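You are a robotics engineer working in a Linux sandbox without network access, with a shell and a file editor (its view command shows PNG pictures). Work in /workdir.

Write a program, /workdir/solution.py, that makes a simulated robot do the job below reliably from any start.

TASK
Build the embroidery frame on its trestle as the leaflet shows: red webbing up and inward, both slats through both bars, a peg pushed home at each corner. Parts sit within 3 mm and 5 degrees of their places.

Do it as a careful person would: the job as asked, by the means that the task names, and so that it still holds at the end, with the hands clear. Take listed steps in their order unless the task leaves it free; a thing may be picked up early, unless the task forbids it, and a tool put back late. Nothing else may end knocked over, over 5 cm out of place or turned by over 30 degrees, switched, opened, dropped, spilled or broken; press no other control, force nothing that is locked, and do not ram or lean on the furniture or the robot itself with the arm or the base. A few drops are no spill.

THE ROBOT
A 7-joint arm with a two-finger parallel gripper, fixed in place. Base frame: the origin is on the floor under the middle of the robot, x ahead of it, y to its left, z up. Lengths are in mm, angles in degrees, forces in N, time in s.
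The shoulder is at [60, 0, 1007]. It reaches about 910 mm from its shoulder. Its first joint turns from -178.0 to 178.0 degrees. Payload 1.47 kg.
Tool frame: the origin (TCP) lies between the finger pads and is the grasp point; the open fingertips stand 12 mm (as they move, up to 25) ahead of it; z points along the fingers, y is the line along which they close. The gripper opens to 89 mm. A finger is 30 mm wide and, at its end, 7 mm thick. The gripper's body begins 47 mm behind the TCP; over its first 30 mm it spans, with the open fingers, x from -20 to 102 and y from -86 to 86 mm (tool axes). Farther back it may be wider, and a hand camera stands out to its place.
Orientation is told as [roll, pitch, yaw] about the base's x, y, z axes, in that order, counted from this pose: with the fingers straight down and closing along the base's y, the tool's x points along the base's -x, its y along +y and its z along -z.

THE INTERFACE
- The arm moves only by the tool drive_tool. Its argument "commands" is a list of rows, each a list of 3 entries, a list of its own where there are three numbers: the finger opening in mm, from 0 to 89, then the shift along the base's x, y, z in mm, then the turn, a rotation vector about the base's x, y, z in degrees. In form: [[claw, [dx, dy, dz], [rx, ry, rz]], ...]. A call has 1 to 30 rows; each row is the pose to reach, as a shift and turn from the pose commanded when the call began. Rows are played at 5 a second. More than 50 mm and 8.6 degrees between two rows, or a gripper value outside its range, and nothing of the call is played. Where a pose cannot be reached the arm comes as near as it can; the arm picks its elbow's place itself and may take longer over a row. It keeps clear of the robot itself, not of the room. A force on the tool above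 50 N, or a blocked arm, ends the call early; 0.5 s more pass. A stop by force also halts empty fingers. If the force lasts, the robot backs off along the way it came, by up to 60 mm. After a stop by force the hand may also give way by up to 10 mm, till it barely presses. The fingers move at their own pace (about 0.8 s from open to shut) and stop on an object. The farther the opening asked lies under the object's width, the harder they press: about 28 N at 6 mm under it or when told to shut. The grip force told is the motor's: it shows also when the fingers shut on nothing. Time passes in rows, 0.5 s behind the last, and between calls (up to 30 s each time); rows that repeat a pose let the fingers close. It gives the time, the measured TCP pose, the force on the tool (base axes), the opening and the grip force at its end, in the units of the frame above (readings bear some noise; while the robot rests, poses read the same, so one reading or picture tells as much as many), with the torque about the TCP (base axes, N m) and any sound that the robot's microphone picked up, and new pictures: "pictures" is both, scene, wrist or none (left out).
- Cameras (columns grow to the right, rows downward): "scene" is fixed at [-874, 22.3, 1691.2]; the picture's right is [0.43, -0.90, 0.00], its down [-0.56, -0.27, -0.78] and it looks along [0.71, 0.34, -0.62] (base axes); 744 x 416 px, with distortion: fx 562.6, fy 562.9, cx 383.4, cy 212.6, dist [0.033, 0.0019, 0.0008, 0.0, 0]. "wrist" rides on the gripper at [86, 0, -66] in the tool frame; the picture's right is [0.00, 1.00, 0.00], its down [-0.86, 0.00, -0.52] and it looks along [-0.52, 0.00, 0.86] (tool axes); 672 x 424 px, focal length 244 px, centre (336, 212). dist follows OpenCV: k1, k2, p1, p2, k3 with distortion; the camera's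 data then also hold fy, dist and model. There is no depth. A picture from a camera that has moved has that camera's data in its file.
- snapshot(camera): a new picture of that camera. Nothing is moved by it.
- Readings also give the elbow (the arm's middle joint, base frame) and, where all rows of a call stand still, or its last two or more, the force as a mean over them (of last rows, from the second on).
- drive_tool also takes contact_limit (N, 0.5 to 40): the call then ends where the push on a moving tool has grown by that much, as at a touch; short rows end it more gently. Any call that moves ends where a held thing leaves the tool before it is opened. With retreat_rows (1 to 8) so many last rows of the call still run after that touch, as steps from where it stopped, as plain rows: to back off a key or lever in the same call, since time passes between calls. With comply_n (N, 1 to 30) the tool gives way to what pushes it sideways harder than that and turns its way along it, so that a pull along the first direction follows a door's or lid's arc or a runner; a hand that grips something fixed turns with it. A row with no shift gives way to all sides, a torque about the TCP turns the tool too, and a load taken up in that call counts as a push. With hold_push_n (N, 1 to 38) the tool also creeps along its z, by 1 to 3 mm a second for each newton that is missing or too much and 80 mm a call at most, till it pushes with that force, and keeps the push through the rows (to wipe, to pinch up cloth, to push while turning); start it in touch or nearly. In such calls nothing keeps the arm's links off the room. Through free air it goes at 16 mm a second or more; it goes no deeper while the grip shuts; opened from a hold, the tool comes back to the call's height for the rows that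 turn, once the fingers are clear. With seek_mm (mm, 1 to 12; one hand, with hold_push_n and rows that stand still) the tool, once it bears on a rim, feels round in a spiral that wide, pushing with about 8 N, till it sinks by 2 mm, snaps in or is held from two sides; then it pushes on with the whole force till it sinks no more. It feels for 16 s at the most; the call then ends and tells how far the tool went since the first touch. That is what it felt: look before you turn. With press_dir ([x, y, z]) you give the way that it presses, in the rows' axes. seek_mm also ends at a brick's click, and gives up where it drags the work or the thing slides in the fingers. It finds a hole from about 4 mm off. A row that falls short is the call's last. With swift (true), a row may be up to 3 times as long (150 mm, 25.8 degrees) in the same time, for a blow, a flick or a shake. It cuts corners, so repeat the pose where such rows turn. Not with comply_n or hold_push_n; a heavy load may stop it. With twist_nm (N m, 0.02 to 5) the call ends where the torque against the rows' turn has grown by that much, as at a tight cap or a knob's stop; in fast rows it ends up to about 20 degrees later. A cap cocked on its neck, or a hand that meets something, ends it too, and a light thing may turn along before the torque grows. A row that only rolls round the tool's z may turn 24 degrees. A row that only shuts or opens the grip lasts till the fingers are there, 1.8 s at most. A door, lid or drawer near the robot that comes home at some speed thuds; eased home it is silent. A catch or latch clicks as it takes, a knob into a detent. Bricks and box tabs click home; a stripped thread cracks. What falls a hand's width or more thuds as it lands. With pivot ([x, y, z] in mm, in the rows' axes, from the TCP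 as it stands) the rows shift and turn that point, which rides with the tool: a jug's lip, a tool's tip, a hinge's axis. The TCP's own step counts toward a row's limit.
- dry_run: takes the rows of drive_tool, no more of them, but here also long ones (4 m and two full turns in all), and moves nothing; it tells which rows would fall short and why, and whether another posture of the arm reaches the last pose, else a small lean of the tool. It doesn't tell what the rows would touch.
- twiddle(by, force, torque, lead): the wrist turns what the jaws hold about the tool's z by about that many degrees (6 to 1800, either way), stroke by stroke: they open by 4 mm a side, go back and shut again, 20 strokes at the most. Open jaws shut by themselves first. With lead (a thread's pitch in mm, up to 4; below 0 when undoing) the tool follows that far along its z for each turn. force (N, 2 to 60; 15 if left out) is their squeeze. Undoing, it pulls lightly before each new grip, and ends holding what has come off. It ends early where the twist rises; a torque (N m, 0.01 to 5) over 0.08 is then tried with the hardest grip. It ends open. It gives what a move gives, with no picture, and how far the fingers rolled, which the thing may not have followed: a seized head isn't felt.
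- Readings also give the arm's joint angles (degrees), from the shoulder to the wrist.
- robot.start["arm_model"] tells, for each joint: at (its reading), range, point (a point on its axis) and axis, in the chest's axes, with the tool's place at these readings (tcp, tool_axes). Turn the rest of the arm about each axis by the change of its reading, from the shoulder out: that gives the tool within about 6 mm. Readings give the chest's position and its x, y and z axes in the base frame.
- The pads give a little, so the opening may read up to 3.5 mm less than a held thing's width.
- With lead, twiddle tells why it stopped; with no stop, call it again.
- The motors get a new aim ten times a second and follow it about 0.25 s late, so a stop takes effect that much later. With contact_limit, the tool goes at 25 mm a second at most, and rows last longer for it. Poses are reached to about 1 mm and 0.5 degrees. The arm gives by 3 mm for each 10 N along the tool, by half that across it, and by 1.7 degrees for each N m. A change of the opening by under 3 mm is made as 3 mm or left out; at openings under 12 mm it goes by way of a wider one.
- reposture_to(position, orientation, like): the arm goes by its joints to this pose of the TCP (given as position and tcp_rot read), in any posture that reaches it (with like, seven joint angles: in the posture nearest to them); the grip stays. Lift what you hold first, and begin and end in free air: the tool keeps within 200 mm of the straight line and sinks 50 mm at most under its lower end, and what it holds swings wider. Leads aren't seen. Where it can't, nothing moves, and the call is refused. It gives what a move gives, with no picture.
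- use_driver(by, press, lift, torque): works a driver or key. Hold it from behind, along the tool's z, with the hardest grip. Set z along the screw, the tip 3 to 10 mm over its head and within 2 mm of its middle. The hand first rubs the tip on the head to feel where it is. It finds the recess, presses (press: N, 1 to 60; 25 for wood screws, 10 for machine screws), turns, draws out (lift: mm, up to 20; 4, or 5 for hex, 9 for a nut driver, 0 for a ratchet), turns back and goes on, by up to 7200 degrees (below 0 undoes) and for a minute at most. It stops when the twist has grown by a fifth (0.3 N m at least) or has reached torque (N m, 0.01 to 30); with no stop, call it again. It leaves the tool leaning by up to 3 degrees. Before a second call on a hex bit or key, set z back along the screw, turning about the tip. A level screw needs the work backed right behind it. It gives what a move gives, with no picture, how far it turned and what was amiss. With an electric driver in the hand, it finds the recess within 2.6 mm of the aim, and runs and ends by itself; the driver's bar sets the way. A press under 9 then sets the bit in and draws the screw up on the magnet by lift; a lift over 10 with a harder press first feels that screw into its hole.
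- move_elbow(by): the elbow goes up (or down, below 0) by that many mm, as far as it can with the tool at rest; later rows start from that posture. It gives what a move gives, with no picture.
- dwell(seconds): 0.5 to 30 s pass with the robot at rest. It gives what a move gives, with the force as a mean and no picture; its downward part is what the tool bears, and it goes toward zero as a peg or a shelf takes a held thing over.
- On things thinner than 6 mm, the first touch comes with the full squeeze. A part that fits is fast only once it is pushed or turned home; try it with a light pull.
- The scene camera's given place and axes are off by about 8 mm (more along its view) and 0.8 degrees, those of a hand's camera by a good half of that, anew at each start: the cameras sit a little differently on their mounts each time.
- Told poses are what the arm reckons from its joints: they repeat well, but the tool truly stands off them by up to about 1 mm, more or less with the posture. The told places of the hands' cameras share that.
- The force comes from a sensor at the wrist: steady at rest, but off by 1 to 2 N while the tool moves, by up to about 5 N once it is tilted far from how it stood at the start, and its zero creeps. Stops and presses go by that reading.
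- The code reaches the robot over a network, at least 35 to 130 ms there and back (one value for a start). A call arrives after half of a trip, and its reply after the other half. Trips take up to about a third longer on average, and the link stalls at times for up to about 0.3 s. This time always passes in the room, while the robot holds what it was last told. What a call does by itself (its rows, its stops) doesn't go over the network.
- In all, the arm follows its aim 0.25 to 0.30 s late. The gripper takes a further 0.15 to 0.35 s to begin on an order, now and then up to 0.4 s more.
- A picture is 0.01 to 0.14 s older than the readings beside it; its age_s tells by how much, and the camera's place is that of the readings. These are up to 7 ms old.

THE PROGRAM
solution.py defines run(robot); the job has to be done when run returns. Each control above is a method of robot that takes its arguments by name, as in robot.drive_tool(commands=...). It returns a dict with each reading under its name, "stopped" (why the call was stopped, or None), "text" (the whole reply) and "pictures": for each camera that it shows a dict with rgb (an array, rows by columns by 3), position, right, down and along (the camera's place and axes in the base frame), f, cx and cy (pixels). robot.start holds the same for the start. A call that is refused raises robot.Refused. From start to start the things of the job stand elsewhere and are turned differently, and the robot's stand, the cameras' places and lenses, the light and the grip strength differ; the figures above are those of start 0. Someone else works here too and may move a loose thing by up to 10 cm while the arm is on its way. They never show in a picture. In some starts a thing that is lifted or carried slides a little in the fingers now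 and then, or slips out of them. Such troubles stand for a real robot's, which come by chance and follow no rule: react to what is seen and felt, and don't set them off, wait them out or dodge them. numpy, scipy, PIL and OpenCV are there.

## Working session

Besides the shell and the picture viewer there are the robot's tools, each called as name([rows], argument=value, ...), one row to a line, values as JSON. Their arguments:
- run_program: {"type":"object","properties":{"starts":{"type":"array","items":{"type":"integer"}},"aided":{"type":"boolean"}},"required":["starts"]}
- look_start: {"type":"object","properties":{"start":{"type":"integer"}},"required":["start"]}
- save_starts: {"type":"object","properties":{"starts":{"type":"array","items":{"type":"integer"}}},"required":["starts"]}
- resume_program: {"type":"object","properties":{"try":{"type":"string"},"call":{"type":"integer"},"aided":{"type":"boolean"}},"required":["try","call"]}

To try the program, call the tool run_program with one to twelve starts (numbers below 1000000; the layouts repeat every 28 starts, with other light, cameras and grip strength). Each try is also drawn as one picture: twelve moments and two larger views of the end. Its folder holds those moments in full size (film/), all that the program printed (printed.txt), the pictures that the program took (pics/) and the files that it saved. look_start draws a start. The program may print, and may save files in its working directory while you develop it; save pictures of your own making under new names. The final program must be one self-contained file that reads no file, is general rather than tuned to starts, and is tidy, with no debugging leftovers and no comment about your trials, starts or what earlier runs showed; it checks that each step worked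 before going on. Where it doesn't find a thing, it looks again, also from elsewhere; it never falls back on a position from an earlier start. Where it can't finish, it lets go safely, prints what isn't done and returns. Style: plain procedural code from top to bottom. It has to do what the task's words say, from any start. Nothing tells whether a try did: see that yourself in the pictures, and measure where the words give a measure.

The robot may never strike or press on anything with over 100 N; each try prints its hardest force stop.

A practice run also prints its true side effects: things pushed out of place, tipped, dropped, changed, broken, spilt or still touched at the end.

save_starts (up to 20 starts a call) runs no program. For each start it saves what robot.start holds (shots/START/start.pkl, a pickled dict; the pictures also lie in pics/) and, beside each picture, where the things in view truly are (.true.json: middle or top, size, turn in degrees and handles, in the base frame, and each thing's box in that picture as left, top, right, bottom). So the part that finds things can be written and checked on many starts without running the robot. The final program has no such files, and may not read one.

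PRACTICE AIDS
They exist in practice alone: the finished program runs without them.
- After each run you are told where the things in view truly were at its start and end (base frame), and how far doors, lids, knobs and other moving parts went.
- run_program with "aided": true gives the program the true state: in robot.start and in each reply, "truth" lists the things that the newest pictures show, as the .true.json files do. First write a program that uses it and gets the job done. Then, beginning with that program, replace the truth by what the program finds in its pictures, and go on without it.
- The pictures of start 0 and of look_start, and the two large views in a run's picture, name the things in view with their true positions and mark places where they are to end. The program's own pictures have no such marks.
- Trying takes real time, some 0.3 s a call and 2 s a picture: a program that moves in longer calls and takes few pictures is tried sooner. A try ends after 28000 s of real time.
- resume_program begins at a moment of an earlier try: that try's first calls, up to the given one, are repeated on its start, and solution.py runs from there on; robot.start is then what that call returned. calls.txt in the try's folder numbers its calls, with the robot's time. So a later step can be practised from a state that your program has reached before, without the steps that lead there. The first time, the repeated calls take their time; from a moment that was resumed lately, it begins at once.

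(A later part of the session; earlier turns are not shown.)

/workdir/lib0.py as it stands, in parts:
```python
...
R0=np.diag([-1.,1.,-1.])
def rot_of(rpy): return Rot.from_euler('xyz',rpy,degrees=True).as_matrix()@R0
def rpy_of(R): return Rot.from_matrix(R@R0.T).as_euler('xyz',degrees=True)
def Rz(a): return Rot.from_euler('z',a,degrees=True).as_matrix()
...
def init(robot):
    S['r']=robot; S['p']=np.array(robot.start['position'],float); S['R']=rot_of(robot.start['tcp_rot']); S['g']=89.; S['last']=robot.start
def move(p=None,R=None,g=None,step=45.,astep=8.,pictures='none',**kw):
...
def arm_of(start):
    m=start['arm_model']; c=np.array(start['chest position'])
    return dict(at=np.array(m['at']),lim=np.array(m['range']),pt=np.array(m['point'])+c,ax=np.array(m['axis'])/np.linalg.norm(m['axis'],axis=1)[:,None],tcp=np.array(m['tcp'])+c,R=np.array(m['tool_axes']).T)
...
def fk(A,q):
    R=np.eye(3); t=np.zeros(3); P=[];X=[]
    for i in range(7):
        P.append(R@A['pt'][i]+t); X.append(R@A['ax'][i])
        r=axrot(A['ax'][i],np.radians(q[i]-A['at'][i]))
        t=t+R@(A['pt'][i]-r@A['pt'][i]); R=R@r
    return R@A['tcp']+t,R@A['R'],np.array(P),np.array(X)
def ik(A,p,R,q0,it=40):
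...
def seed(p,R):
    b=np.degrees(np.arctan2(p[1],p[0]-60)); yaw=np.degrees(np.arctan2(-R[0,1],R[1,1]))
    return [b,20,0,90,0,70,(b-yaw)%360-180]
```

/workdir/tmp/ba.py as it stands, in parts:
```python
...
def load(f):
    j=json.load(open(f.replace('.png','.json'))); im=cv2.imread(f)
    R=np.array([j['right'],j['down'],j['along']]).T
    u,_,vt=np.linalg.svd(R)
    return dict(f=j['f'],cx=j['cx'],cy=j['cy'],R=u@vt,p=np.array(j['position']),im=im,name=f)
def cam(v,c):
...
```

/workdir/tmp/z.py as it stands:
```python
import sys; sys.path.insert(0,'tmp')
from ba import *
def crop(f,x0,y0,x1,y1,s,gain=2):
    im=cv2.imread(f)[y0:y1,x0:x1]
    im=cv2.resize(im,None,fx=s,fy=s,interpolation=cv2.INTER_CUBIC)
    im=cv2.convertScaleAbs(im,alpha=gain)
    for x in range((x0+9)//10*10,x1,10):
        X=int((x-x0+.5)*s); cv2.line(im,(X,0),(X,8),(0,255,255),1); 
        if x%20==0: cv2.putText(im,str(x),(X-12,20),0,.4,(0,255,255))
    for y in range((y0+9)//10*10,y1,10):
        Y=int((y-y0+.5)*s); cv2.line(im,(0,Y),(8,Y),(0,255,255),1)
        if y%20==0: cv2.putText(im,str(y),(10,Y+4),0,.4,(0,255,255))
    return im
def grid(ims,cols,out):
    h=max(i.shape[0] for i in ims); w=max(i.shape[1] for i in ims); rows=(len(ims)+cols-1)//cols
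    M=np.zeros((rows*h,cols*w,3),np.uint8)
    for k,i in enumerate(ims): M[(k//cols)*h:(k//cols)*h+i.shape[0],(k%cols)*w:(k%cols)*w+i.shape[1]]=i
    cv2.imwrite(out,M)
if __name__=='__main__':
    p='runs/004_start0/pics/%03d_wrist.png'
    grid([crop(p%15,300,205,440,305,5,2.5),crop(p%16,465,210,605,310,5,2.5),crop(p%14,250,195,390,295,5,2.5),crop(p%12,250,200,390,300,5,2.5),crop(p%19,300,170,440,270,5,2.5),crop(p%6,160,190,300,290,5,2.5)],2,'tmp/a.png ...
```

View /workdir/tmp/m1.png

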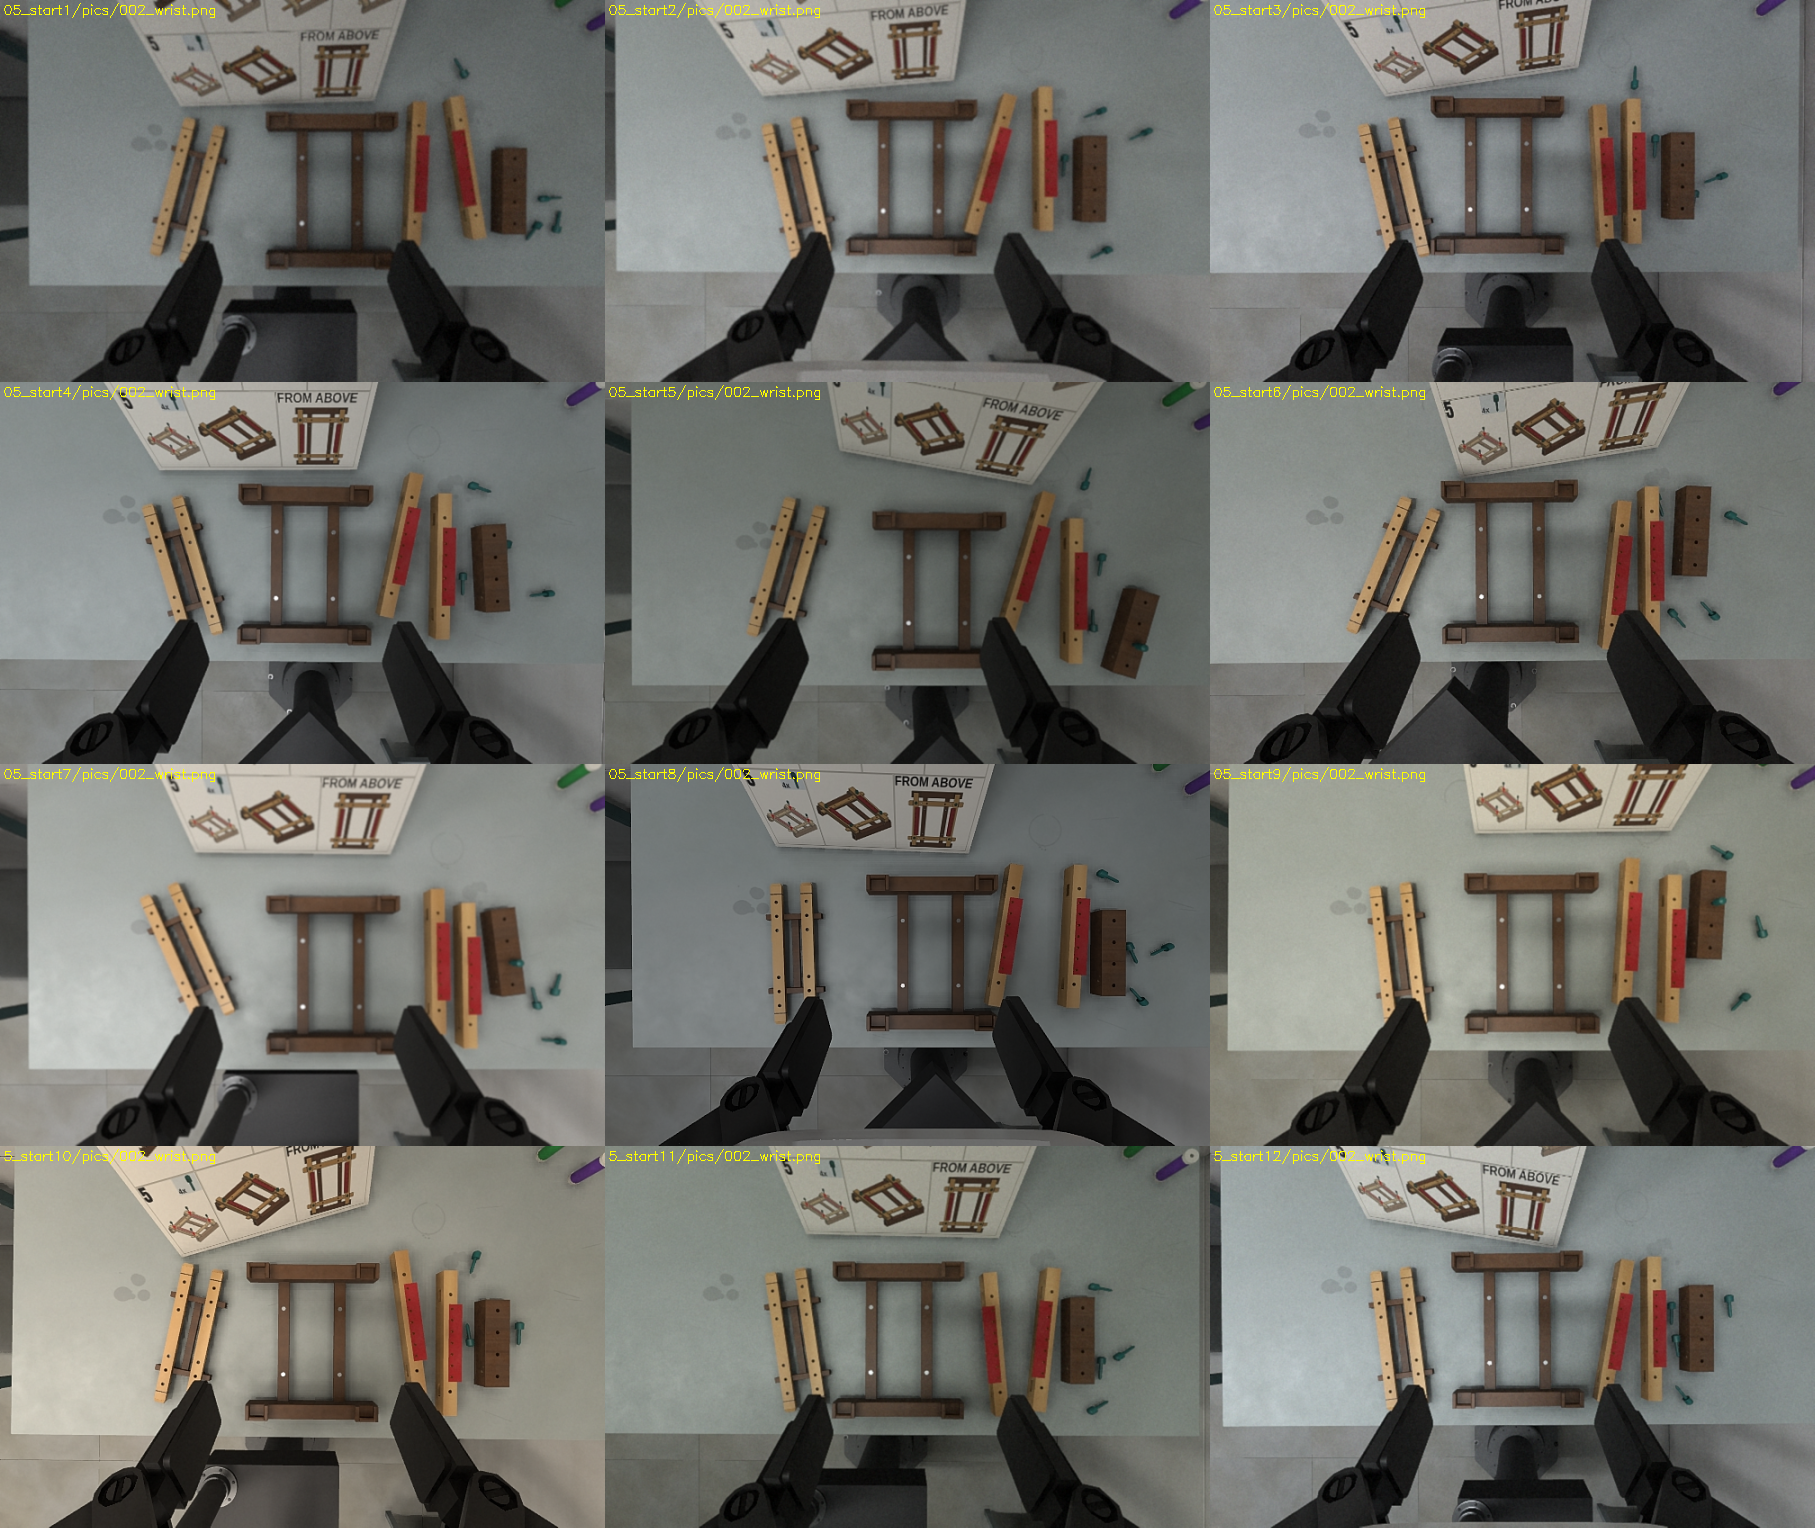

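```bash
cd /workdir; mkdir -p src; cat > src/a_geom.py <<'E'
"""Builds the embroidery frame on its trestle: two bars, two slats, four pegs.

Parts are found by fitting their outlines in the hand camera's pictures. Poses
are 4x4 matrices; lengths are in mm and angles in degrees.
"""
import itertools

import cv2
import numpy as np
from scipy.spatial.transform import Rotation

S = {}  # what is known about the robot and the room during a run


# ---------------------------------------------------------------- poses

def shift(x=0.0, y=0.0, z=0.0):
    T = np.eye(4)
    T[:3, 3] = x, y, z
    return T


def turn(x=0.0, y=0.0, z=0.0):
    T = np.eye(4)
    T[:3, :3] = Rotation.from_rotvec([x, y, z], degrees=True).as_matrix()
    return T


def inv(T):
    return np.linalg.inv(T)


def apply(T, points):
    return np.asarray(points, float) @ T[:3, :3].T + T[:3, 3]


def rotvec(R):
    return Rotation.from_matrix(R[:3, :3]).as_rotvec(degrees=True)


def heading(v):
    return np.degrees(np.arctan2(v[1], v[0]))


def apart(A, B):
    """Distance and angle between two poses."""
    return np.linalg.norm(A[:3, 3] - B[:3, 3]), np.linalg.norm(rotvec(inv(A) @ B))


DOWN = turn(y=180)  # the tool with its fingers straight down


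# ---------------------------------------------------------------- shapes

def box(xs, ys, zs):
    return np.array(list(itertools.product(xs, ys, zs)), float)


def rings(profile, x=0.0, y=0.0):
    """Circles about a line along z, one for each (radius, height)."""
    a = np.linspace(0, 2 * np.pi, 24, endpoint=False)
    return np.array([[x + r * np.cos(t), y + r * np.sin(t), z] for r, z in profile for t in a])


# A shape is a list of convex pieces: (corners, colour key, facing). The key
# weighs red, green and blue so that the piece reads higher than what is around
# it. A mark on a surface has the direction it faces; a solid piece has None.
WOOD, HOLE, RED, TEAL = np.array([[1, 0, -1], [-1, 0, 1], [1, -1.3, .3], [-1, .6, .4]], np.float32)
UP = np.array([0, 0, 1.0])
SIDES = (-1, 1)

BAR_X, SLAT_Y = 110.0, 100.0  # the corners, from the trestle's middle
SEAT, BAR_HALF = 34.0, 14.0  # the pockets' floor over the table; half a bar's thickness
LEVEL = SEAT + BAR_HALF  # the bars' and slats' middle over the table
PEG_HEAD, PEG_SHAFT = 16.0, 34.0

TRESTLE = (
    [(box((-132.5, 132.5), (128 * j, 158 * j), (0, SEAT)), WOOD, None) for j in SIDES]
    + [(box((87.5 * i, 132.5 * i), (128 * j, 158 * j), (SEAT, 44)), WOOD, None)
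       for i in SIDES for j in SIDES]
    + [(box((50 * i, 70 * i), (-130, 130), (0, 12)), WOOD, None) for i in SIDES]
    + [(rings([(4.4, 12.5)], 60 * i, 70 * j), HOLE, UP) for i in SIDES for j in SIDES])
BAR = (
    [(box((-14, 14), (-150, 150), (-14, 14)), WOOD, None),
     (box((-3, 23), (-75, 75), (14, 15)), RED, None)]
    + [(rings([(3.4, 14)], 0, SLAT_Y * j), HOLE, UP) for j in SIDES])
SLAT = (
    [(np.vstack([box((-144, 144), (-12, 12), (-3.5, 3.5)),
                 box((-150, 150), (-9, 9), (-1.5, 1.5))]), WOOD, None)]
    + [(rings([(3.4, 3.5)], x * i), HOLE, UP) for x in (50, 80, 110) for i in SIDES])
BLOCK = [(box((-25, 25), (-90, 90), (-15, 15)), WOOD, None)]
# A peg's origin is the middle of its head; z runs from its point to its head.
PEG = [(rings([(5, 8), (7.5, 5.5), (7.5, -8)]), TEAL, None),
       (rings([(3, -8), (3, -37), (1, -42)]), TEAL, None)]


def finger_tip(gap):
    """How far the fingertips stand ahead of the TCP at this opening."""
    return np.interp(gap, [0, 15, 30, 45, 60, 75, 89], [25, 25, 24.5, 23, 20.5, 17, 12])


def hand_boxes(gap):
    """The hand as boxes (x, y and z ranges) in the tool frame."""
    tip, half = finger_tip(gap), gap / 2
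    boxes = [((-20, 102), (-30, 30), (-90, -47)), ((-40, 40), (-60, 60), (-150, -60)),
             ((-48, 48), (-48, 48), (-290, -150))]
    for j in SIDES:
        boxes += [((-15, 15), (half * j, (half + 8) * j), (tip - 15, tip)),
                  ((-15, 15), (half * j, (half + 14) * j), (tip - 45, tip - 15)),
                  ((-20, 20), (half * j, (half + 42) * j), (-70, tip - 45))]
    return boxes
E
cat > src/b_see.py <<'E'


# ---------------------------------------------------------------- pictures

def make_view(picture, tool=None, gap=0.0):
    """A picture with its colours scaled so that the table reads grey."""
    rgb = picture["rgb"].astype(np.float32)
    pixels = cv2.resize(rgb, None, fx=0.125, fy=0.125, interpolation=cv2.INTER_AREA).reshape(-1, 3)
    grey = pixels[(np.ptp(pixels, axis=1) < 0.2 * pixels.mean(1))
                  & (pixels.mean(1) > 0.5 * np.percentile(pixels.mean(1), 70))]
    told = shift(*picture["position"])
    told[:3, :3] = Rotation.from_matrix(
        np.array([picture["right"], picture["down"], picture["along"]]).T).as_matrix()
    return {"rgb": rgb / np.median(grey if len(grey) else pixels, axis=0), "told": told,
            "f": picture["f"], "centre": np.array([picture["cx"], picture["cy"]]) - 0.5,
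            "tool": tool, "gap": gap}


def camera(view):
    return view["told"] if view["tool"] is None else view["told"] @ S["mount"]


def project(view, T, points):
    """Where points given in the frame T show in the picture."""
    c = apply(inv(camera(view)) @ T, points)
    return c[..., :2] / np.maximum(c[..., 2:], 1.0) * view["f"] + view["centre"]


def on_plane(view, pixels, z):
    """The points at height z that these pixels show."""
    C = camera(view)
    rays = np.c_[(pixels - view["centre"]) / view["f"], np.ones(len(pixels))] @ C[:3, :3].T
    return C[:3, 3] + rays * ((z - C[2, 3]) / np.minimum(rays[:, 2:], -1e-3))


def sample(image, pixels, outside=0.0):
    pixels = pixels.astype(np.float32)
    return cv2.remap(image, pixels[..., 0], pixels[..., 1], cv2.INTER_LINEAR,
                     borderMode=cv2.BORDER_CONSTANT, borderValue=outside)


def paint(mask, view, T, corners):
    """Marks in the mask where a convex piece shows."""
    pixels = np.clip(project(view, T, corners), -5000, 5000)
    cv2.fillConvexPoly(mask, cv2.convexHull(np.round(pixels).astype(np.int32)), 1)


def hidden(view, covers=()):
    """The pixels hidden by the fingers and by covers, a list of (pose, shape)."""
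    mask = np.zeros(view["rgb"].shape[:2], np.uint8)
    if view["tool"] is not None:
        for xs, ys, zs in hand_boxes(view["gap"])[3:]:
            paint(mask, view, view["tool"], box(xs, ys, zs))
    for T, shape in covers:
        for corners, _, _ in shape:
            paint(mask, view, T, corners)
    mask[[0, -1]] = mask[:, [0, -1]] = 1
    return cv2.dilate(mask, np.ones((5, 5), np.uint8))


def colours(view):
    """Masks of the pixels that have each material's colour."""
    if "colours" not in view:
        r, g, b = cv2.split(cv2.GaussianBlur(view["rgb"], (0, 0), 0.8) + 0.02)
        red = r > 2.2 * g
        wood = (r > 1.25 * b) & (r > 1.12 * g) & (r - b > 0.08) & ~red
        view["colours"] = {
            "red": red & (r > 0.3), "pale": wood & (g > 0.78), "dark": wood & (g <= 0.78),
            "teal": (g > 1.4 * r) & (b > 0.75 * g) & (b < 1.3 * g) & (g - r > 0.1),
            "paper": (r > 1.03 * b) & (b > 0.9) & ~wood}
    return view["colours"]


# ---------------------------------------------------------------- finding things

def search(view, frame, reach, layers, angles, count=1, cell=3.0, covers=()):
    """The best flat placements of a pattern within reach (x, y) of a frame.

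    Each layer is (colour, height, rectangles); a rectangle is (x range, y range,
    weight). Gives (score, pose) pairs, best first; a perfect match scores 1.
    """
    span = max(np.hypot(np.abs(xs).max(), np.abs(ys).max()) for _, _, rs in layers for xs, ys, _ in rs)
    k = int(span / cell) + 1
    nx, ny = int(reach[0] / cell), int(reach[1] / cell)
    x, y = np.meshgrid(np.arange(-nx - k, nx + k + 1) * cell, np.arange(-ny - k, ny + k + 1) * cell)
    seen = 1 - hidden(view, covers).astype(np.float32)
    maps = []
    for colour, z, _ in layers:
        pixels = project(view, frame, np.dstack([x, y, np.full_like(x, z)]))
        maps.append(sample((colours(view)[colour] - 0.3).astype(np.float32) * seen, pixels) + 0.3)
    u, v = np.meshgrid(np.arange(-k, k + 1) * cell, np.arange(-k, k + 1) * cell)
    best = np.full((2 * ny + 1, 2 * nx + 1), -1.0)
    best_angle = np.zeros_like(best)
    for angle in angles:
        c, s = np.cos(np.radians(angle)), np.sin(np.radians(angle))
        score = full = 0.0
        for image, (_, _, rectangles) in zip(maps, layers):
            kernel = np.zeros(u.shape, np.float32)
            for xs, ys, weight in rectangles:
                inside = np.minimum(np.ptp(xs) / 2 - abs(c * u + s * v - np.mean(xs)),
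                                    np.ptp(ys) / 2 - abs(c * v - s * u - np.mean(ys)))
                kernel += weight * np.clip(inside / cell + 0.5, 0, 1)
            score = score + cv2.matchTemplate(image, kernel, cv2.TM_CCORR)
            full += kernel[kernel > 0].sum()
        best_angle[score / full > best] = angle
        best = np.maximum(best, score / full)
    found = []
    x, y = x[k:-k, k:-k], y[k:-k, k:-k]
    xs, ys, _ = layers[0][2][0]
    for _ in range(count):
        i = np.unravel_index(best.argmax(), best.shape)
        T = shift(x[i], y[i]) @ turn(z=best_angle[i])
        found.append((best[i], frame @ T))
        local = apply(inv(T), np.dstack([x, y, 0 * x]))
        best[(abs(local[..., 0]) < 0.7 * np.ptp(xs)) & (abs(local[..., 1]) < 0.7 * np.ptp(ys))] = -1
    return found


def outline(view, T, shape, mask):
    """Points on a shape's visible outline, with their pixels, outward normals and keys."""
    eye = (inv(T) @ camera(view))[:3, 3]
    hulls = []
    for corners, key, facing in shape:
        ray = eye - corners.mean(0)
        if facing is None or ray @ facing > 0.3 * np.linalg.norm(ray):
            hulls.append((corners, key, facing))
    rows = []
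    for corners, key, facing in hulls:
        to_camera = inv(camera(view)) @ T
        depth = apply(to_camera, corners)[:, 2]
        if depth.max() < 30:
            continue
        # Seen from straight before it, a piece's outline doesn't depend on where the camera aims.
        rays = corners - eye
        rays /= np.linalg.norm(rays, axis=1, keepdims=True)
        axes = np.linalg.svd(rays, full_matrices=False)[2]
        local = rays @ axes.T
        ring = corners[cv2.convexHull((local[:, 1:] / local[:, :1]).astype(np.float32),
                                      returnPoints=False)[:, 0]]
        sides = np.roll(ring, -1, 0) - ring
        lengths = np.linalg.norm(sides, axis=1)
        ends = np.cumsum(lengths)
        at = np.linspace(0, ends[-1], int(np.clip(ends[-1] / 2.5, 24, 260)), endpoint=False) + 0.01
        i = np.searchsorted(ends, at)
        points = ring[i] + sides[i] * (1 - (ends[i] - at) / lengths[i])[:, None]
        pixels = project(view, T, points)
        along = project(view, T, points + 0.1 * sides[i] / lengths[i, None]) - pixels
        normals = along[:, ::-1] * [1, -1] / (np.linalg.norm(along, axis=1, keepdims=True) + 1e-9)
        inward = project(view, T, points + 0.01 * (corners.mean(0) - points)) - pixels
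        normals *= -np.sign((normals * inward).sum(1))[:, None]
        blocked = mask.copy()
        if facing is None:
            for other, other_key, other_facing in hulls:
                if other is not corners and other_facing is None and other_key @ key > 0 \
                        and (other_key == key).all() | (key == WOOD).all():
                    paint(blocked, view, T, other)
        keep = sample(blocked, (pixels + normals)[None], 1)[0] == 0
        keep &= apply(to_camera, points)[:, 2] > 30
        size = 99 if facing is None else np.ptp(pixels, axis=0).min() / 2
        rows.append(np.c_[points, pixels, normals, np.tile([*key, size], (len(points), 1))][keep])
    rows = np.vstack(rows) if rows else np.zeros((0, 11))
    return rows[:, :3], rows[:, 3:5], rows[:, 5:7], rows[:, 7:10], rows[:, 10]


def edges(view, pixels, normals, keys, reach):
    """How far along each normal the picture's edge lies, and how strong it is."""
    steps = np.arange(-reach - 1.5, reach + 1.6, 0.5)
    line = pixels[:, None] + normals[:, None] * steps[:, None]
    across = (normals[:, ::-1] * [1, -1])[:, None]
    profile = sum((sample(view["rgb"], line + across * t) * keys[:, None]).sum(2) for t in (-1, 0, 1)) / 3
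    slope = profile[:, :-4] + profile[:, 1:-3] - profile[:, 3:-1] - profile[:, 4:]
    steps = steps[2:-2]
    peak = (slope[:, 1:-1] >= slope[:, :-2]) & (slope[:, 1:-1] > slope[:, 2:])
    i = (slope[:, 1:-1] * peak * np.exp(-(steps[1:-1] / reach) ** 2)).argmax(1)
    n = np.arange(len(i))
    a, b, c = slope[n, i], slope[n, i + 1], slope[n, i + 2]
    return steps[i + 1] + 0.25 * (c - a) / np.maximum(2 * b - a - c, 1e-6), b * peak[n, i] / 2


def fit(views, shape, T, leeway, reach=6, covers=(), calibrate=False):
    """Moves a shape from the pose T until its outline lies on the pictures' edges.

    leeway tells how far it may plausibly be off, in its own frame: three shifts
    and three turns. With calibrate, the camera's mount is fitted as well. Gives
    the pose and the share of the visible outline that was matched.
    """
    prior = np.r_[leeway, [10, 10, 10, 1, 1, 1] if calibrate else [1e-4] * 6, 0.3] ** -2.0
    moved, share = np.zeros(13), 0.0
    masks = [hidden(view, covers) for view in views]
    for width in [w for w in (16, 16, 10, 10, 6, 6, 4, 4, 3, 2, 2, 2) if w <= reach]:
        J, offset, strength = [np.zeros((0, 13))], [], []
        for view, mask in zip(views, masks):
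            points, pixels, normals, keys, size = outline(view, T, shape, mask)
            use = size > 0.6 * width
            if not use.any():
                continue
            points, pixels, normals = points[use], pixels[use], normals[use]
            d, s = edges(view, pixels, normals, keys[use], width)
            to_camera = inv(camera(view)) @ T
            c = apply(to_camera, points)
            g = np.c_[normals, -(normals * c[:, :2]).sum(1) / c[:, 2]] * view["f"] / c[:, 2:]
            h = g @ to_camera[:3, :3]
            J.append(np.c_[h, np.radians(np.cross(points, h)), -g, -np.radians(np.cross(c, g)), d * 0 + 1])
            offset += list(d - moved[12])
            strength += list(s)
        J, offset, strength = np.vstack(J), np.array(offset), np.array(strength)
        if len(J) < 12:
            return T, 0.0
        step = np.zeros(13)
        for scale in np.array([1, 0.5, 0.3, 0.2, 0.2]) * width:
            weight = np.clip((strength - 0.04) / 0.15, 0, 1) / (1 + ((offset - J @ step) / scale) ** 2) ** 2
            step = np.linalg.solve(J.T @ (J * weight[:, None]) + np.diag(prior),
                                   J.T @ (weight * offset) - prior * moved)
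        moved += step
        T = T @ shift(*step[:3]) @ turn(*step[3:6])
        if calibrate:
            S["mount"] = S["mount"] @ shift(*step[6:9]) @ turn(*step[9:12])
        share = np.mean((abs(offset - J @ step) < 1.0) & (strength > 0.05))
    return T, share
E
cat > tmp/dev.py <<'E'
import sys,json,glob,pickle,time,os
sys.path.insert(0,'/workdir/tmp')
import numpy as np, cv2
from z import grid
np.set_printoptions(precision=2,suppress=True,linewidth=170)
src=''.join(open(f).read() for f in sorted(glob.glob('/workdir/src/[a-y]_*.py')))
exec(compile(src,'all','exec'))
S['mount']=np.eye(4)
NOM=np.eye(4); NOM[:3,:3]=np.array([[0,1,0],[-.8563,0,-.5164],[-.5164,0,.8563]]).T; NOM[:3,:3]=Rotation.from_matrix(NOM[:3,:3]).as_matrix(); NOM[:3,3]=[86.3,0,-66.3]
def lv(f,gap=89):
    j=json.load(open(f.replace('.png','.json'))); j['rgb']=cv2.imread(f)[...,::-1].copy()
    v=make_view(j,None,gap)
    if 'wrist' in f: v['tool']=v['told']@inv(NOM)
    v['raw']=j['rgb'][...,::-1].copy(); v['name']=f
    return v
def draw(v,items,s=2,gain=1.4,covers=()):
    im=cv2.resize(cv2.convertScaleAbs(v['raw'],alpha=gain),None,fx=s,fy=s,interpolation=cv2.INTER_CUBIC)
    for T,shape in items:
        pts,px,n,k,sz=outline(v,T,shape,hidden(v,covers))[:5]
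        if not len(px): continue
        d,st=edges(v,px,n,k,2)
        for p,dd,ss in zip(px,d,st):
            col=(255,0,0) if ss<.05 else (0,255,0) if abs(dd)<.5 else (0,255,255) if dd>0 else (255,0,255)
            cv2.circle(im,tuple(np.round(((p+.5)*s-.5)*16).astype(int)),int(16*max(1,s/4)),col,-1,cv2.LINE_AA,4)
    return im
def six(T): return np.r_[T[:3,3],rotvec(T)]
E
cat > tmp/t2.py <<'E'
exec(open('/workdir/tmp/dev.py').read())
TP=[("dark",25,[((-132,132),(128*j,158*j),1) for j in SIDES]+[((-132,132),(165*j,185*j),-.5) for j in SIDES]),
    ("dark",8,[((50*i,70*i),(-128,128),1) for i in SIDES]+[((-40,40),(-110,110),-.5)])]
ims=[]
for s in range(1,13):
    V=[lv(f) for f in sorted(glob.glob(f'runs/005_start{s}/pics/*wrist.png'))[1:]]
    S['mount']=np.eye(4); t0=time.time()
    c=on_plane(V[0],np.array([[336,212.]]),740)[0]
    sc,T=search(V[0],shift(*c),(250,250),TP,np.arange(-90,90,3),cell=5)[0]
    t1=time.time()
    # per-view start, then calibrate
    T1,sh=fit(V[:1],TRESTLE,T,[10,10,15,.1,.1,3],reach=10)
    T2,sh2=fit(V[:2],TRESTLE,T1,[10,10,15,.1,.1,3],reach=10,calibrate=True)
    T3,sh3=fit(V[:4],TRESTLE,T2,[10,10,15,.1,.1,3],reach=16,calibrate=True)
    m4=six(S['mount'])
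    T4,sh4=fit(V,TRESTLE,T3,[10,10,15,.1,.1,3],reach=4,calibrate=True)
    print(s,round(sc,2),np.array([sh,sh2,sh3,sh4]),six(T3),m4,six(S['mount'])-m4,round(t1-t0,1),round(time.time()-t1,1))
    if s in(1,8): ims+=[draw(v,[(T3,TRESTLE)],s=1.5) for v in V[1:3]]
grid(ims,2,'tmp/a.png')
E
python3 tmp/t2.py
```

```text
1 0.93 [0.69 0.64 0.64 0.59] [100.01 485.95 743.87   0.04  -0.01  -0.63] [-3.89 -1.4  -6.2  -0.16  0.46  0.77] [ 0.47  0.92  0.86  0.21  0.01 -0.42] 0.1 1.1
2 0.93 [0.77 0.69 0.63 0.58] [380.47 450.09 741.53   0.     0.01 -45.33] [-3.93 -1.06 -8.69 -0.44 -0.39  0.08] [ 0.23  1.28  1.84  0.17 -0.04 -0.22] 0.1 1.1
3 0.94 [0.7  0.67 0.62 0.59] [ -0.6  585.73 743.9   -0.02   0.06   0.12] [ 2.63 -0.54 -4.11 -0.2   0.27 -0.07] [-1.21 -0.51  1.39  0.01  0.2   0.3 ] 0.1 1.0
4 0.93 [0.79 0.69 0.62 0.61] [378.67 450.06 742.24  -0.    -0.03 -46.13] [ 2.21 -0.35  1.56 -0.56  0.12  0.44] [ 0.23 -1.19  3.94 -0.01 -0.01 -1.09] 0.1 1.0
5 0.91 [0.71 0.65 0.67 0.66] [378.63 450.04 744.56   0.06  -0.   -45.44] [ 6.27  1.81 -2.47 -0.26  0.2   0.47] [ 1.04 -2.17  5.85  0.05 -0.06 -0.53] 0.1 1.0
6 0.92 [0.8  0.7  0.6  0.61] [449.49 308.82 740.52   0.06   0.03 -45.54] [ 0.13  5.   11.18 -0.07 -0.13  0.91] [-0.58  2.02 -1.71  0.24  0.18 -0.37] 0.1 1.0
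7 0.94 [0.67 0.64 0.66 0.61] [ 99.42 435.63 743.76   0.03   0.    -0.3 ] [-2.83 -1.07 -3.03 -0.03 -0.07  0.62] [-1.11  0.9   0.1   0.12  0.25 -0.13] 0.1 0.9
8 0.96 [0.67 0.64 0.66 0.59] [342.35 414.44 743.52   0.02  -0.01 -46.18] [-3.71  0.99 -9.18 -0.29 -0.01  1.25] [ 0.47  1.    0.52  0.23  0.09 -1.15] 0.1 1.0
9 0.96 [0.72 0.71 0.65 0.62] [378.87 448.46 742.44  -0.    -0.01 -45.72] [-3.54  4.24  2.33  0.64 -0.25  0.88] [ 0.28  0.31  2.06  0.11  0.05 -0.62] 0.1 1.0
10 0.97 [0.8  0.71 0.62 0.65] [ 99.97 486.29 742.36   0.04   0.03  -0.58] [-1.7   0.83 -2.7   0.1  -0.32  0.13] [ 0.22  0.34  3.51  0.15  0.05 -0.56] 0.1 0.9
11 0.94 [0.76 0.72 0.65 0.58] [100.59 535.97 741.9    0.03   0.02   0.39] [-2.31 -6.58 -6.19  0.03 -0.39 -0.48] [-1.75 -0.04  2.34  0.02  0.21  0.44] 0.1 1.0
12 0.94 [0.77 0.69 0.62 0.61] [ -0.08 586.32 743.71   0.02  -0.01  -0.11] [ 1.18 -1.62 -9.26 -0.02 -0.53  0.44] [-1.68  1.08  0.58  0.23  0.29  0.08] 0.1 1.0
```

View /workdir/tmp/a.png

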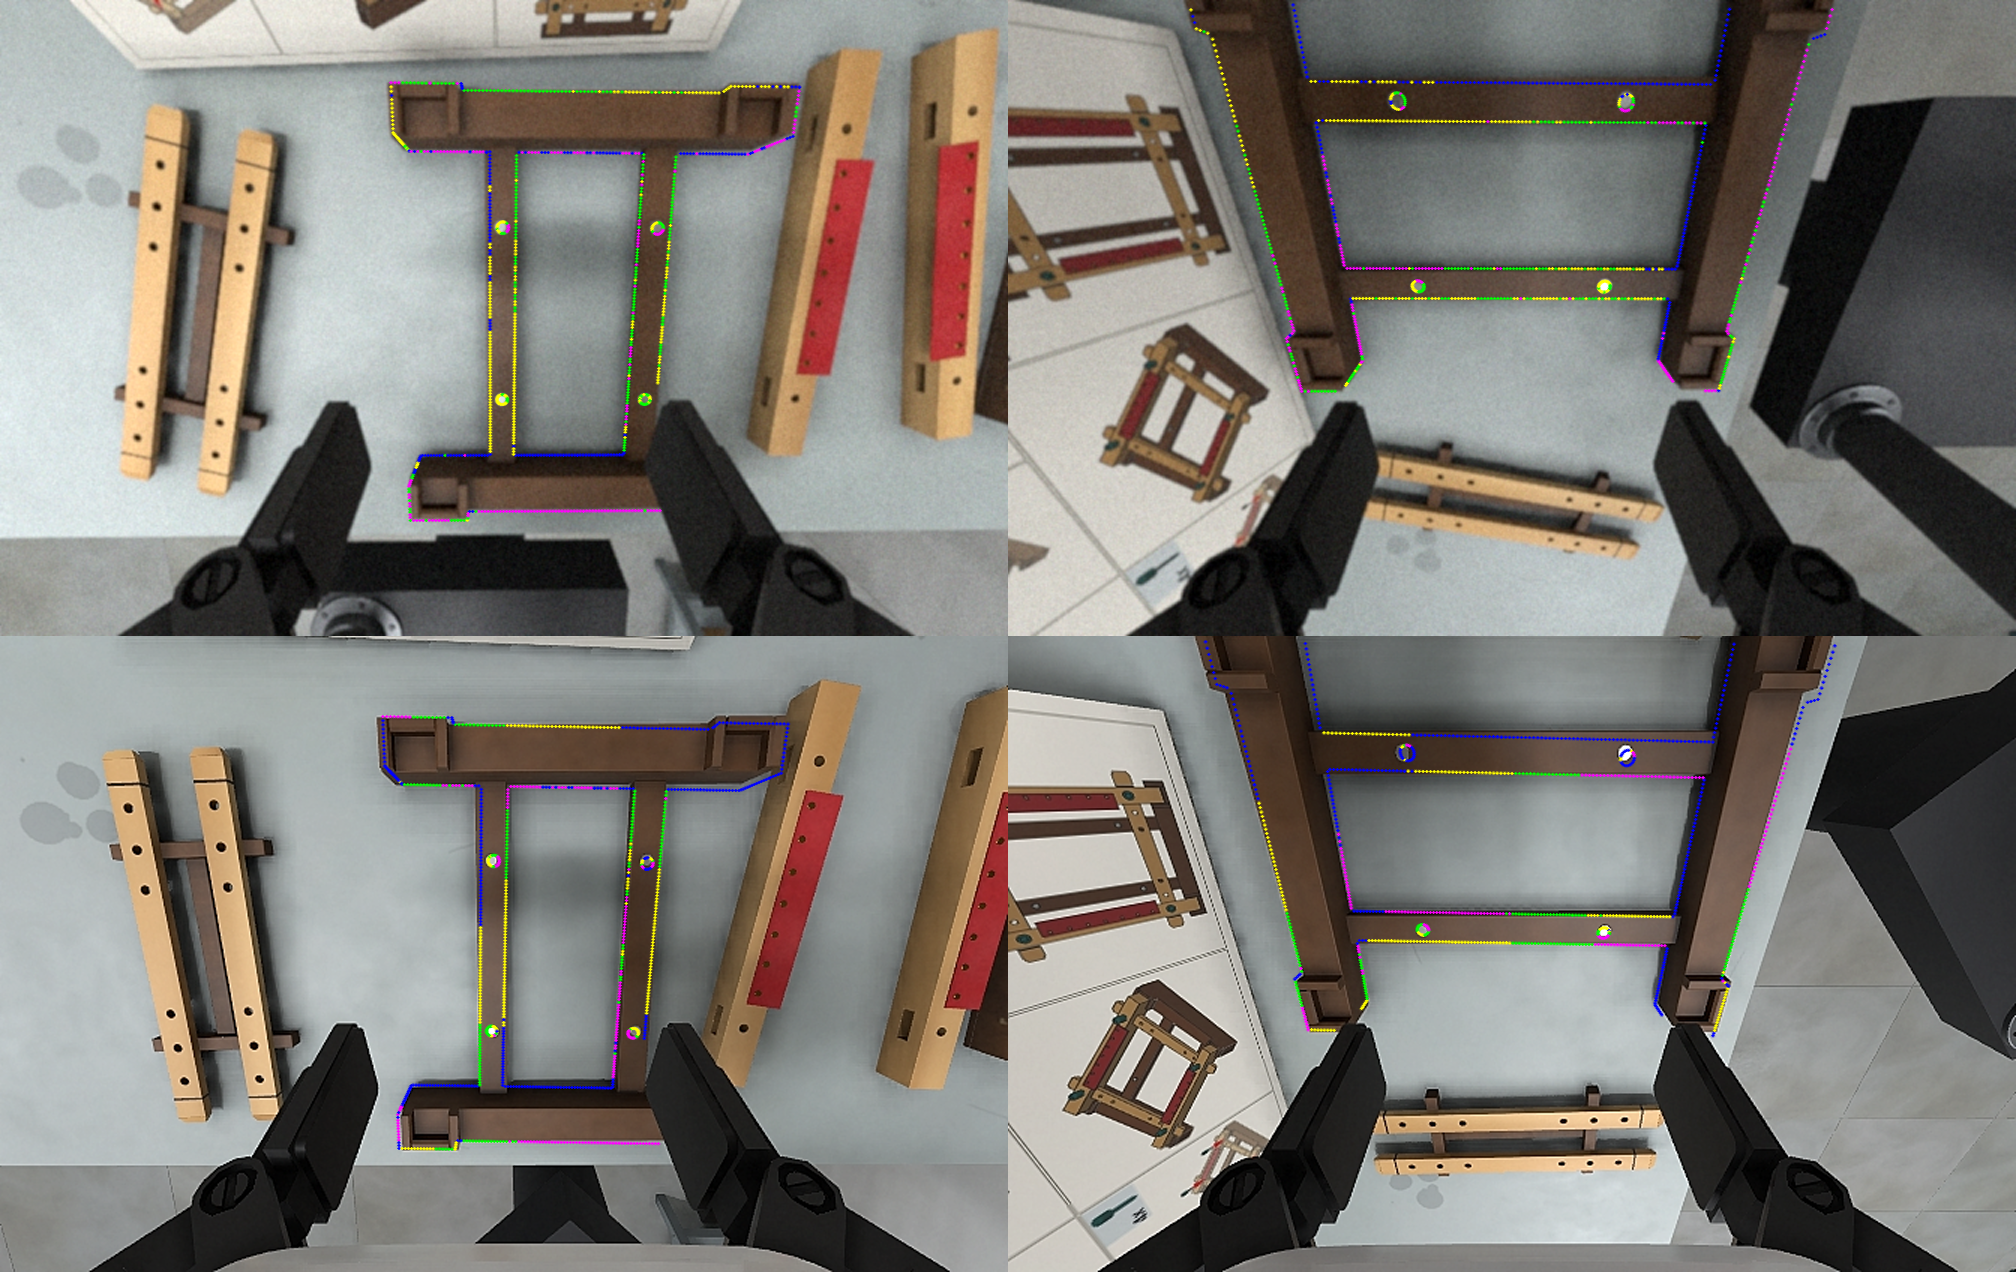

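```bash
cd /workdir
cat lib0.py > solution.py; cat >> solution.py <<'E'
def run(robot):
    init(robot); A=arm_of(robot.start)
    log=open('log.txt','w')
    def L(*a): print(*a,file=log,flush=True)
    def rep(p,R,q=None):
        if q is None: q,e=ik(A,np.array(p,float),R,seed(p,R))
        r=robot.reposture_to(position=list(map(float,p)),orientation=list(rpy_of(R)),like=list(q)); S['p']=np.array(p,float);S['R']=R
        return r
    np.set_printoptions(precision=2,suppress=True,linewidth=170)
    # settle test
    for yaw in (-90,180,0):
        r=rep([0,520,950],Rz(yaw)@R0); a=robot.snapshot(camera='wrist')['pictures']['wrist']
        r2=robot.dwell(seconds=0.5); b=robot.snapshot(camera='wrist')['pictures']['wrist']
        r3=robot.dwell(seconds=0.5); c=robot.snapshot(camera='wrist')['pictures']['wrist']
        L('settle',r['position'],r['tcp_rot'],r2['position'],r2['tcp_rot'],r3['position'],r3['tcp_rot'],a['age_s'],r['clock'],r2['clock'],r3['clock'])
    # tip reach
    R=Rz(-90)@R0
    rep([0,540,860],R)
    for g in (89,75,60,45,30,15,0):
        move([0,540,790],g=g); move(); r0=move(pictures='wrist')
        r=robot.drive_tool(commands=[[g,[0,0,-i*2.],[0,0,0]] for i in range(1,24)],contact_limit=3)
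        d=robot.dwell(seconds=.5)
        L('tip',g,r0['finger_gap'],r['position'],r['ft_force'],d['position'],d['ft_force'],r0['ft_force'],r['stopped'])
        S['p']=np.array(r['position'])
    L(r['text'])
    # small moves
    r=move([0,540,830],g=40)
    for d,w in [((0,0,0),(0,0,0)),((.3,0,0),(0,0,0)),((.3,0,0),(0,0,0)),((-.3,0,0),(0,0,0)),((-1,0,0),(0,0,0)),((0,.5,0),(0,0,0)),((0,-.5,0),(0,0,0)),((0,0,.5),(0,0,0)),((0,0,-.5),(0,0,0)),((0,0,-2),(0,0,0)),((0,0,2),(0,0,0)),((0,0,0),(.2,0,0)),((0,0,0),(-.2,0,0)),((0,0,0),(0,.3,0)),((0,0,0),(0,0,.2)),((0,0,0),(0,0,-.2)),((30,0,0),(0,0,0)),((-30,0,0),(0,0,0)),((0,30,0),(0,0,0)),((0,-30,0),(0,0,0))]:
        r2=robot.drive_tool(commands=[[40,list(d),list(w)]])
        L('small',d,w,np.array(r2['position'])-r['position'],Rot.from_matrix(rot_of(r2['tcp_rot'])@rot_of(r['tcp_rot']).T).as_rotvec(degrees=True),r2['ft_force'],round(r2['clock']-r['clock'],2)); r=r2
    S['p']=np.array(r['position']); move([0,540,900],g=89)
    # mast
    for p,yaw in [((-200,480,900),-90),((-290,480,850),-90),((-290,560,820),0),((-300,380,820),0),((-330,430,900),-60)]:
        R=Rz(yaw)@R0
        for j1,j3 in [(125,0),(112,15),(105,25),(95,40),(85,55)]:
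            q0=seed(p,R); q0[0]=j1;q0[2]=j3; q0[1]=40
            q,e=ik(A,np.array(p,float),R,q0)
            try:
                r=rep(p,R,q); P=fk(A,r['joint angles'])[2]
                L('mast',p,q.round(0),round(e,1),np.array(r['joint angles']).round(0),r['elbow'],P[4].round(0),r['stopped'],r['clock'])
            except robot.Refused as x: L('mast',p,q.round(0),round(e,1),x)
    # falling short
    r=rep([200,500,950],Rz(-90)@R0)
    r=robot.drive_tool(commands=[[89,[0,40.*i,0],[0,0,0]] for i in range(1,9)]); L(r['text'],list(r.keys()))
    r=robot.drive_tool(commands=[[89,[0,-25.*i,0],[0,0,0]] for i in range(1,5)]); L(r['position'])
E
```

```text
(no output)
```

run_program(starts=[0], aided=true)

```text
start 0: the program ran to its end; ended at 126 s after 104 calls; force stops 0; side effects: none; picture: runs/006_start0/film.png
truly, at the start (base frame, mm): frame bar middle [187.0, 530.0, 755.0], turned 4.0 degrees; frame slat middle [-263.0, 532.0, 755.0], turned 67.0 degrees; frame bar middle [290.0, 628.0, 755.0], turned -1.0 degrees; frame slat middle [-204.0, 506.0, 755.0], turned 67.0 degrees; corner peg middle [430.0, 416.0, 747.0], turned -147.0 degrees; corner peg middle [347.0, 453.0, 747.0], turned 6.0 degrees; corner peg middle [392.0, 664.0, 747.0], turned -79.0 degrees; corner peg middle [334.0, 502.0, 747.0], turned 138.0 degrees; corner peg block middle [380.0, 536.0, 755.0], turned 0.0 degrees
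truly, at the end (base frame, mm): frame bar middle [187.0, 530.0, 755.0], turned 4.0 degrees; frame slat middle [-263.0, 532.0, 755.0], turned 67.0 degrees; frame bar middle [290.0, 628.0, 755.0], turned -1.0 degrees; frame slat middle [-204.0, 506.0, 755.0], turned 67.0 degrees; corner peg middle [430.0, 416.0, 747.0], turned -147.0 degrees; corner peg middle [347.0, 453.0, 747.0], turned 6.0 degrees; corner peg middle [392.0, 664.0, 747.0], turned -79.0 degrees; corner peg middle [334.0, 502.0, 747.0], turned 138.0 degrees; corner peg block middle [380.0, 536.0, 755.0], turned 0.0 degrees; leaflet middle [5.0, 856.0, 873.0], turned 7.0 degrees
```

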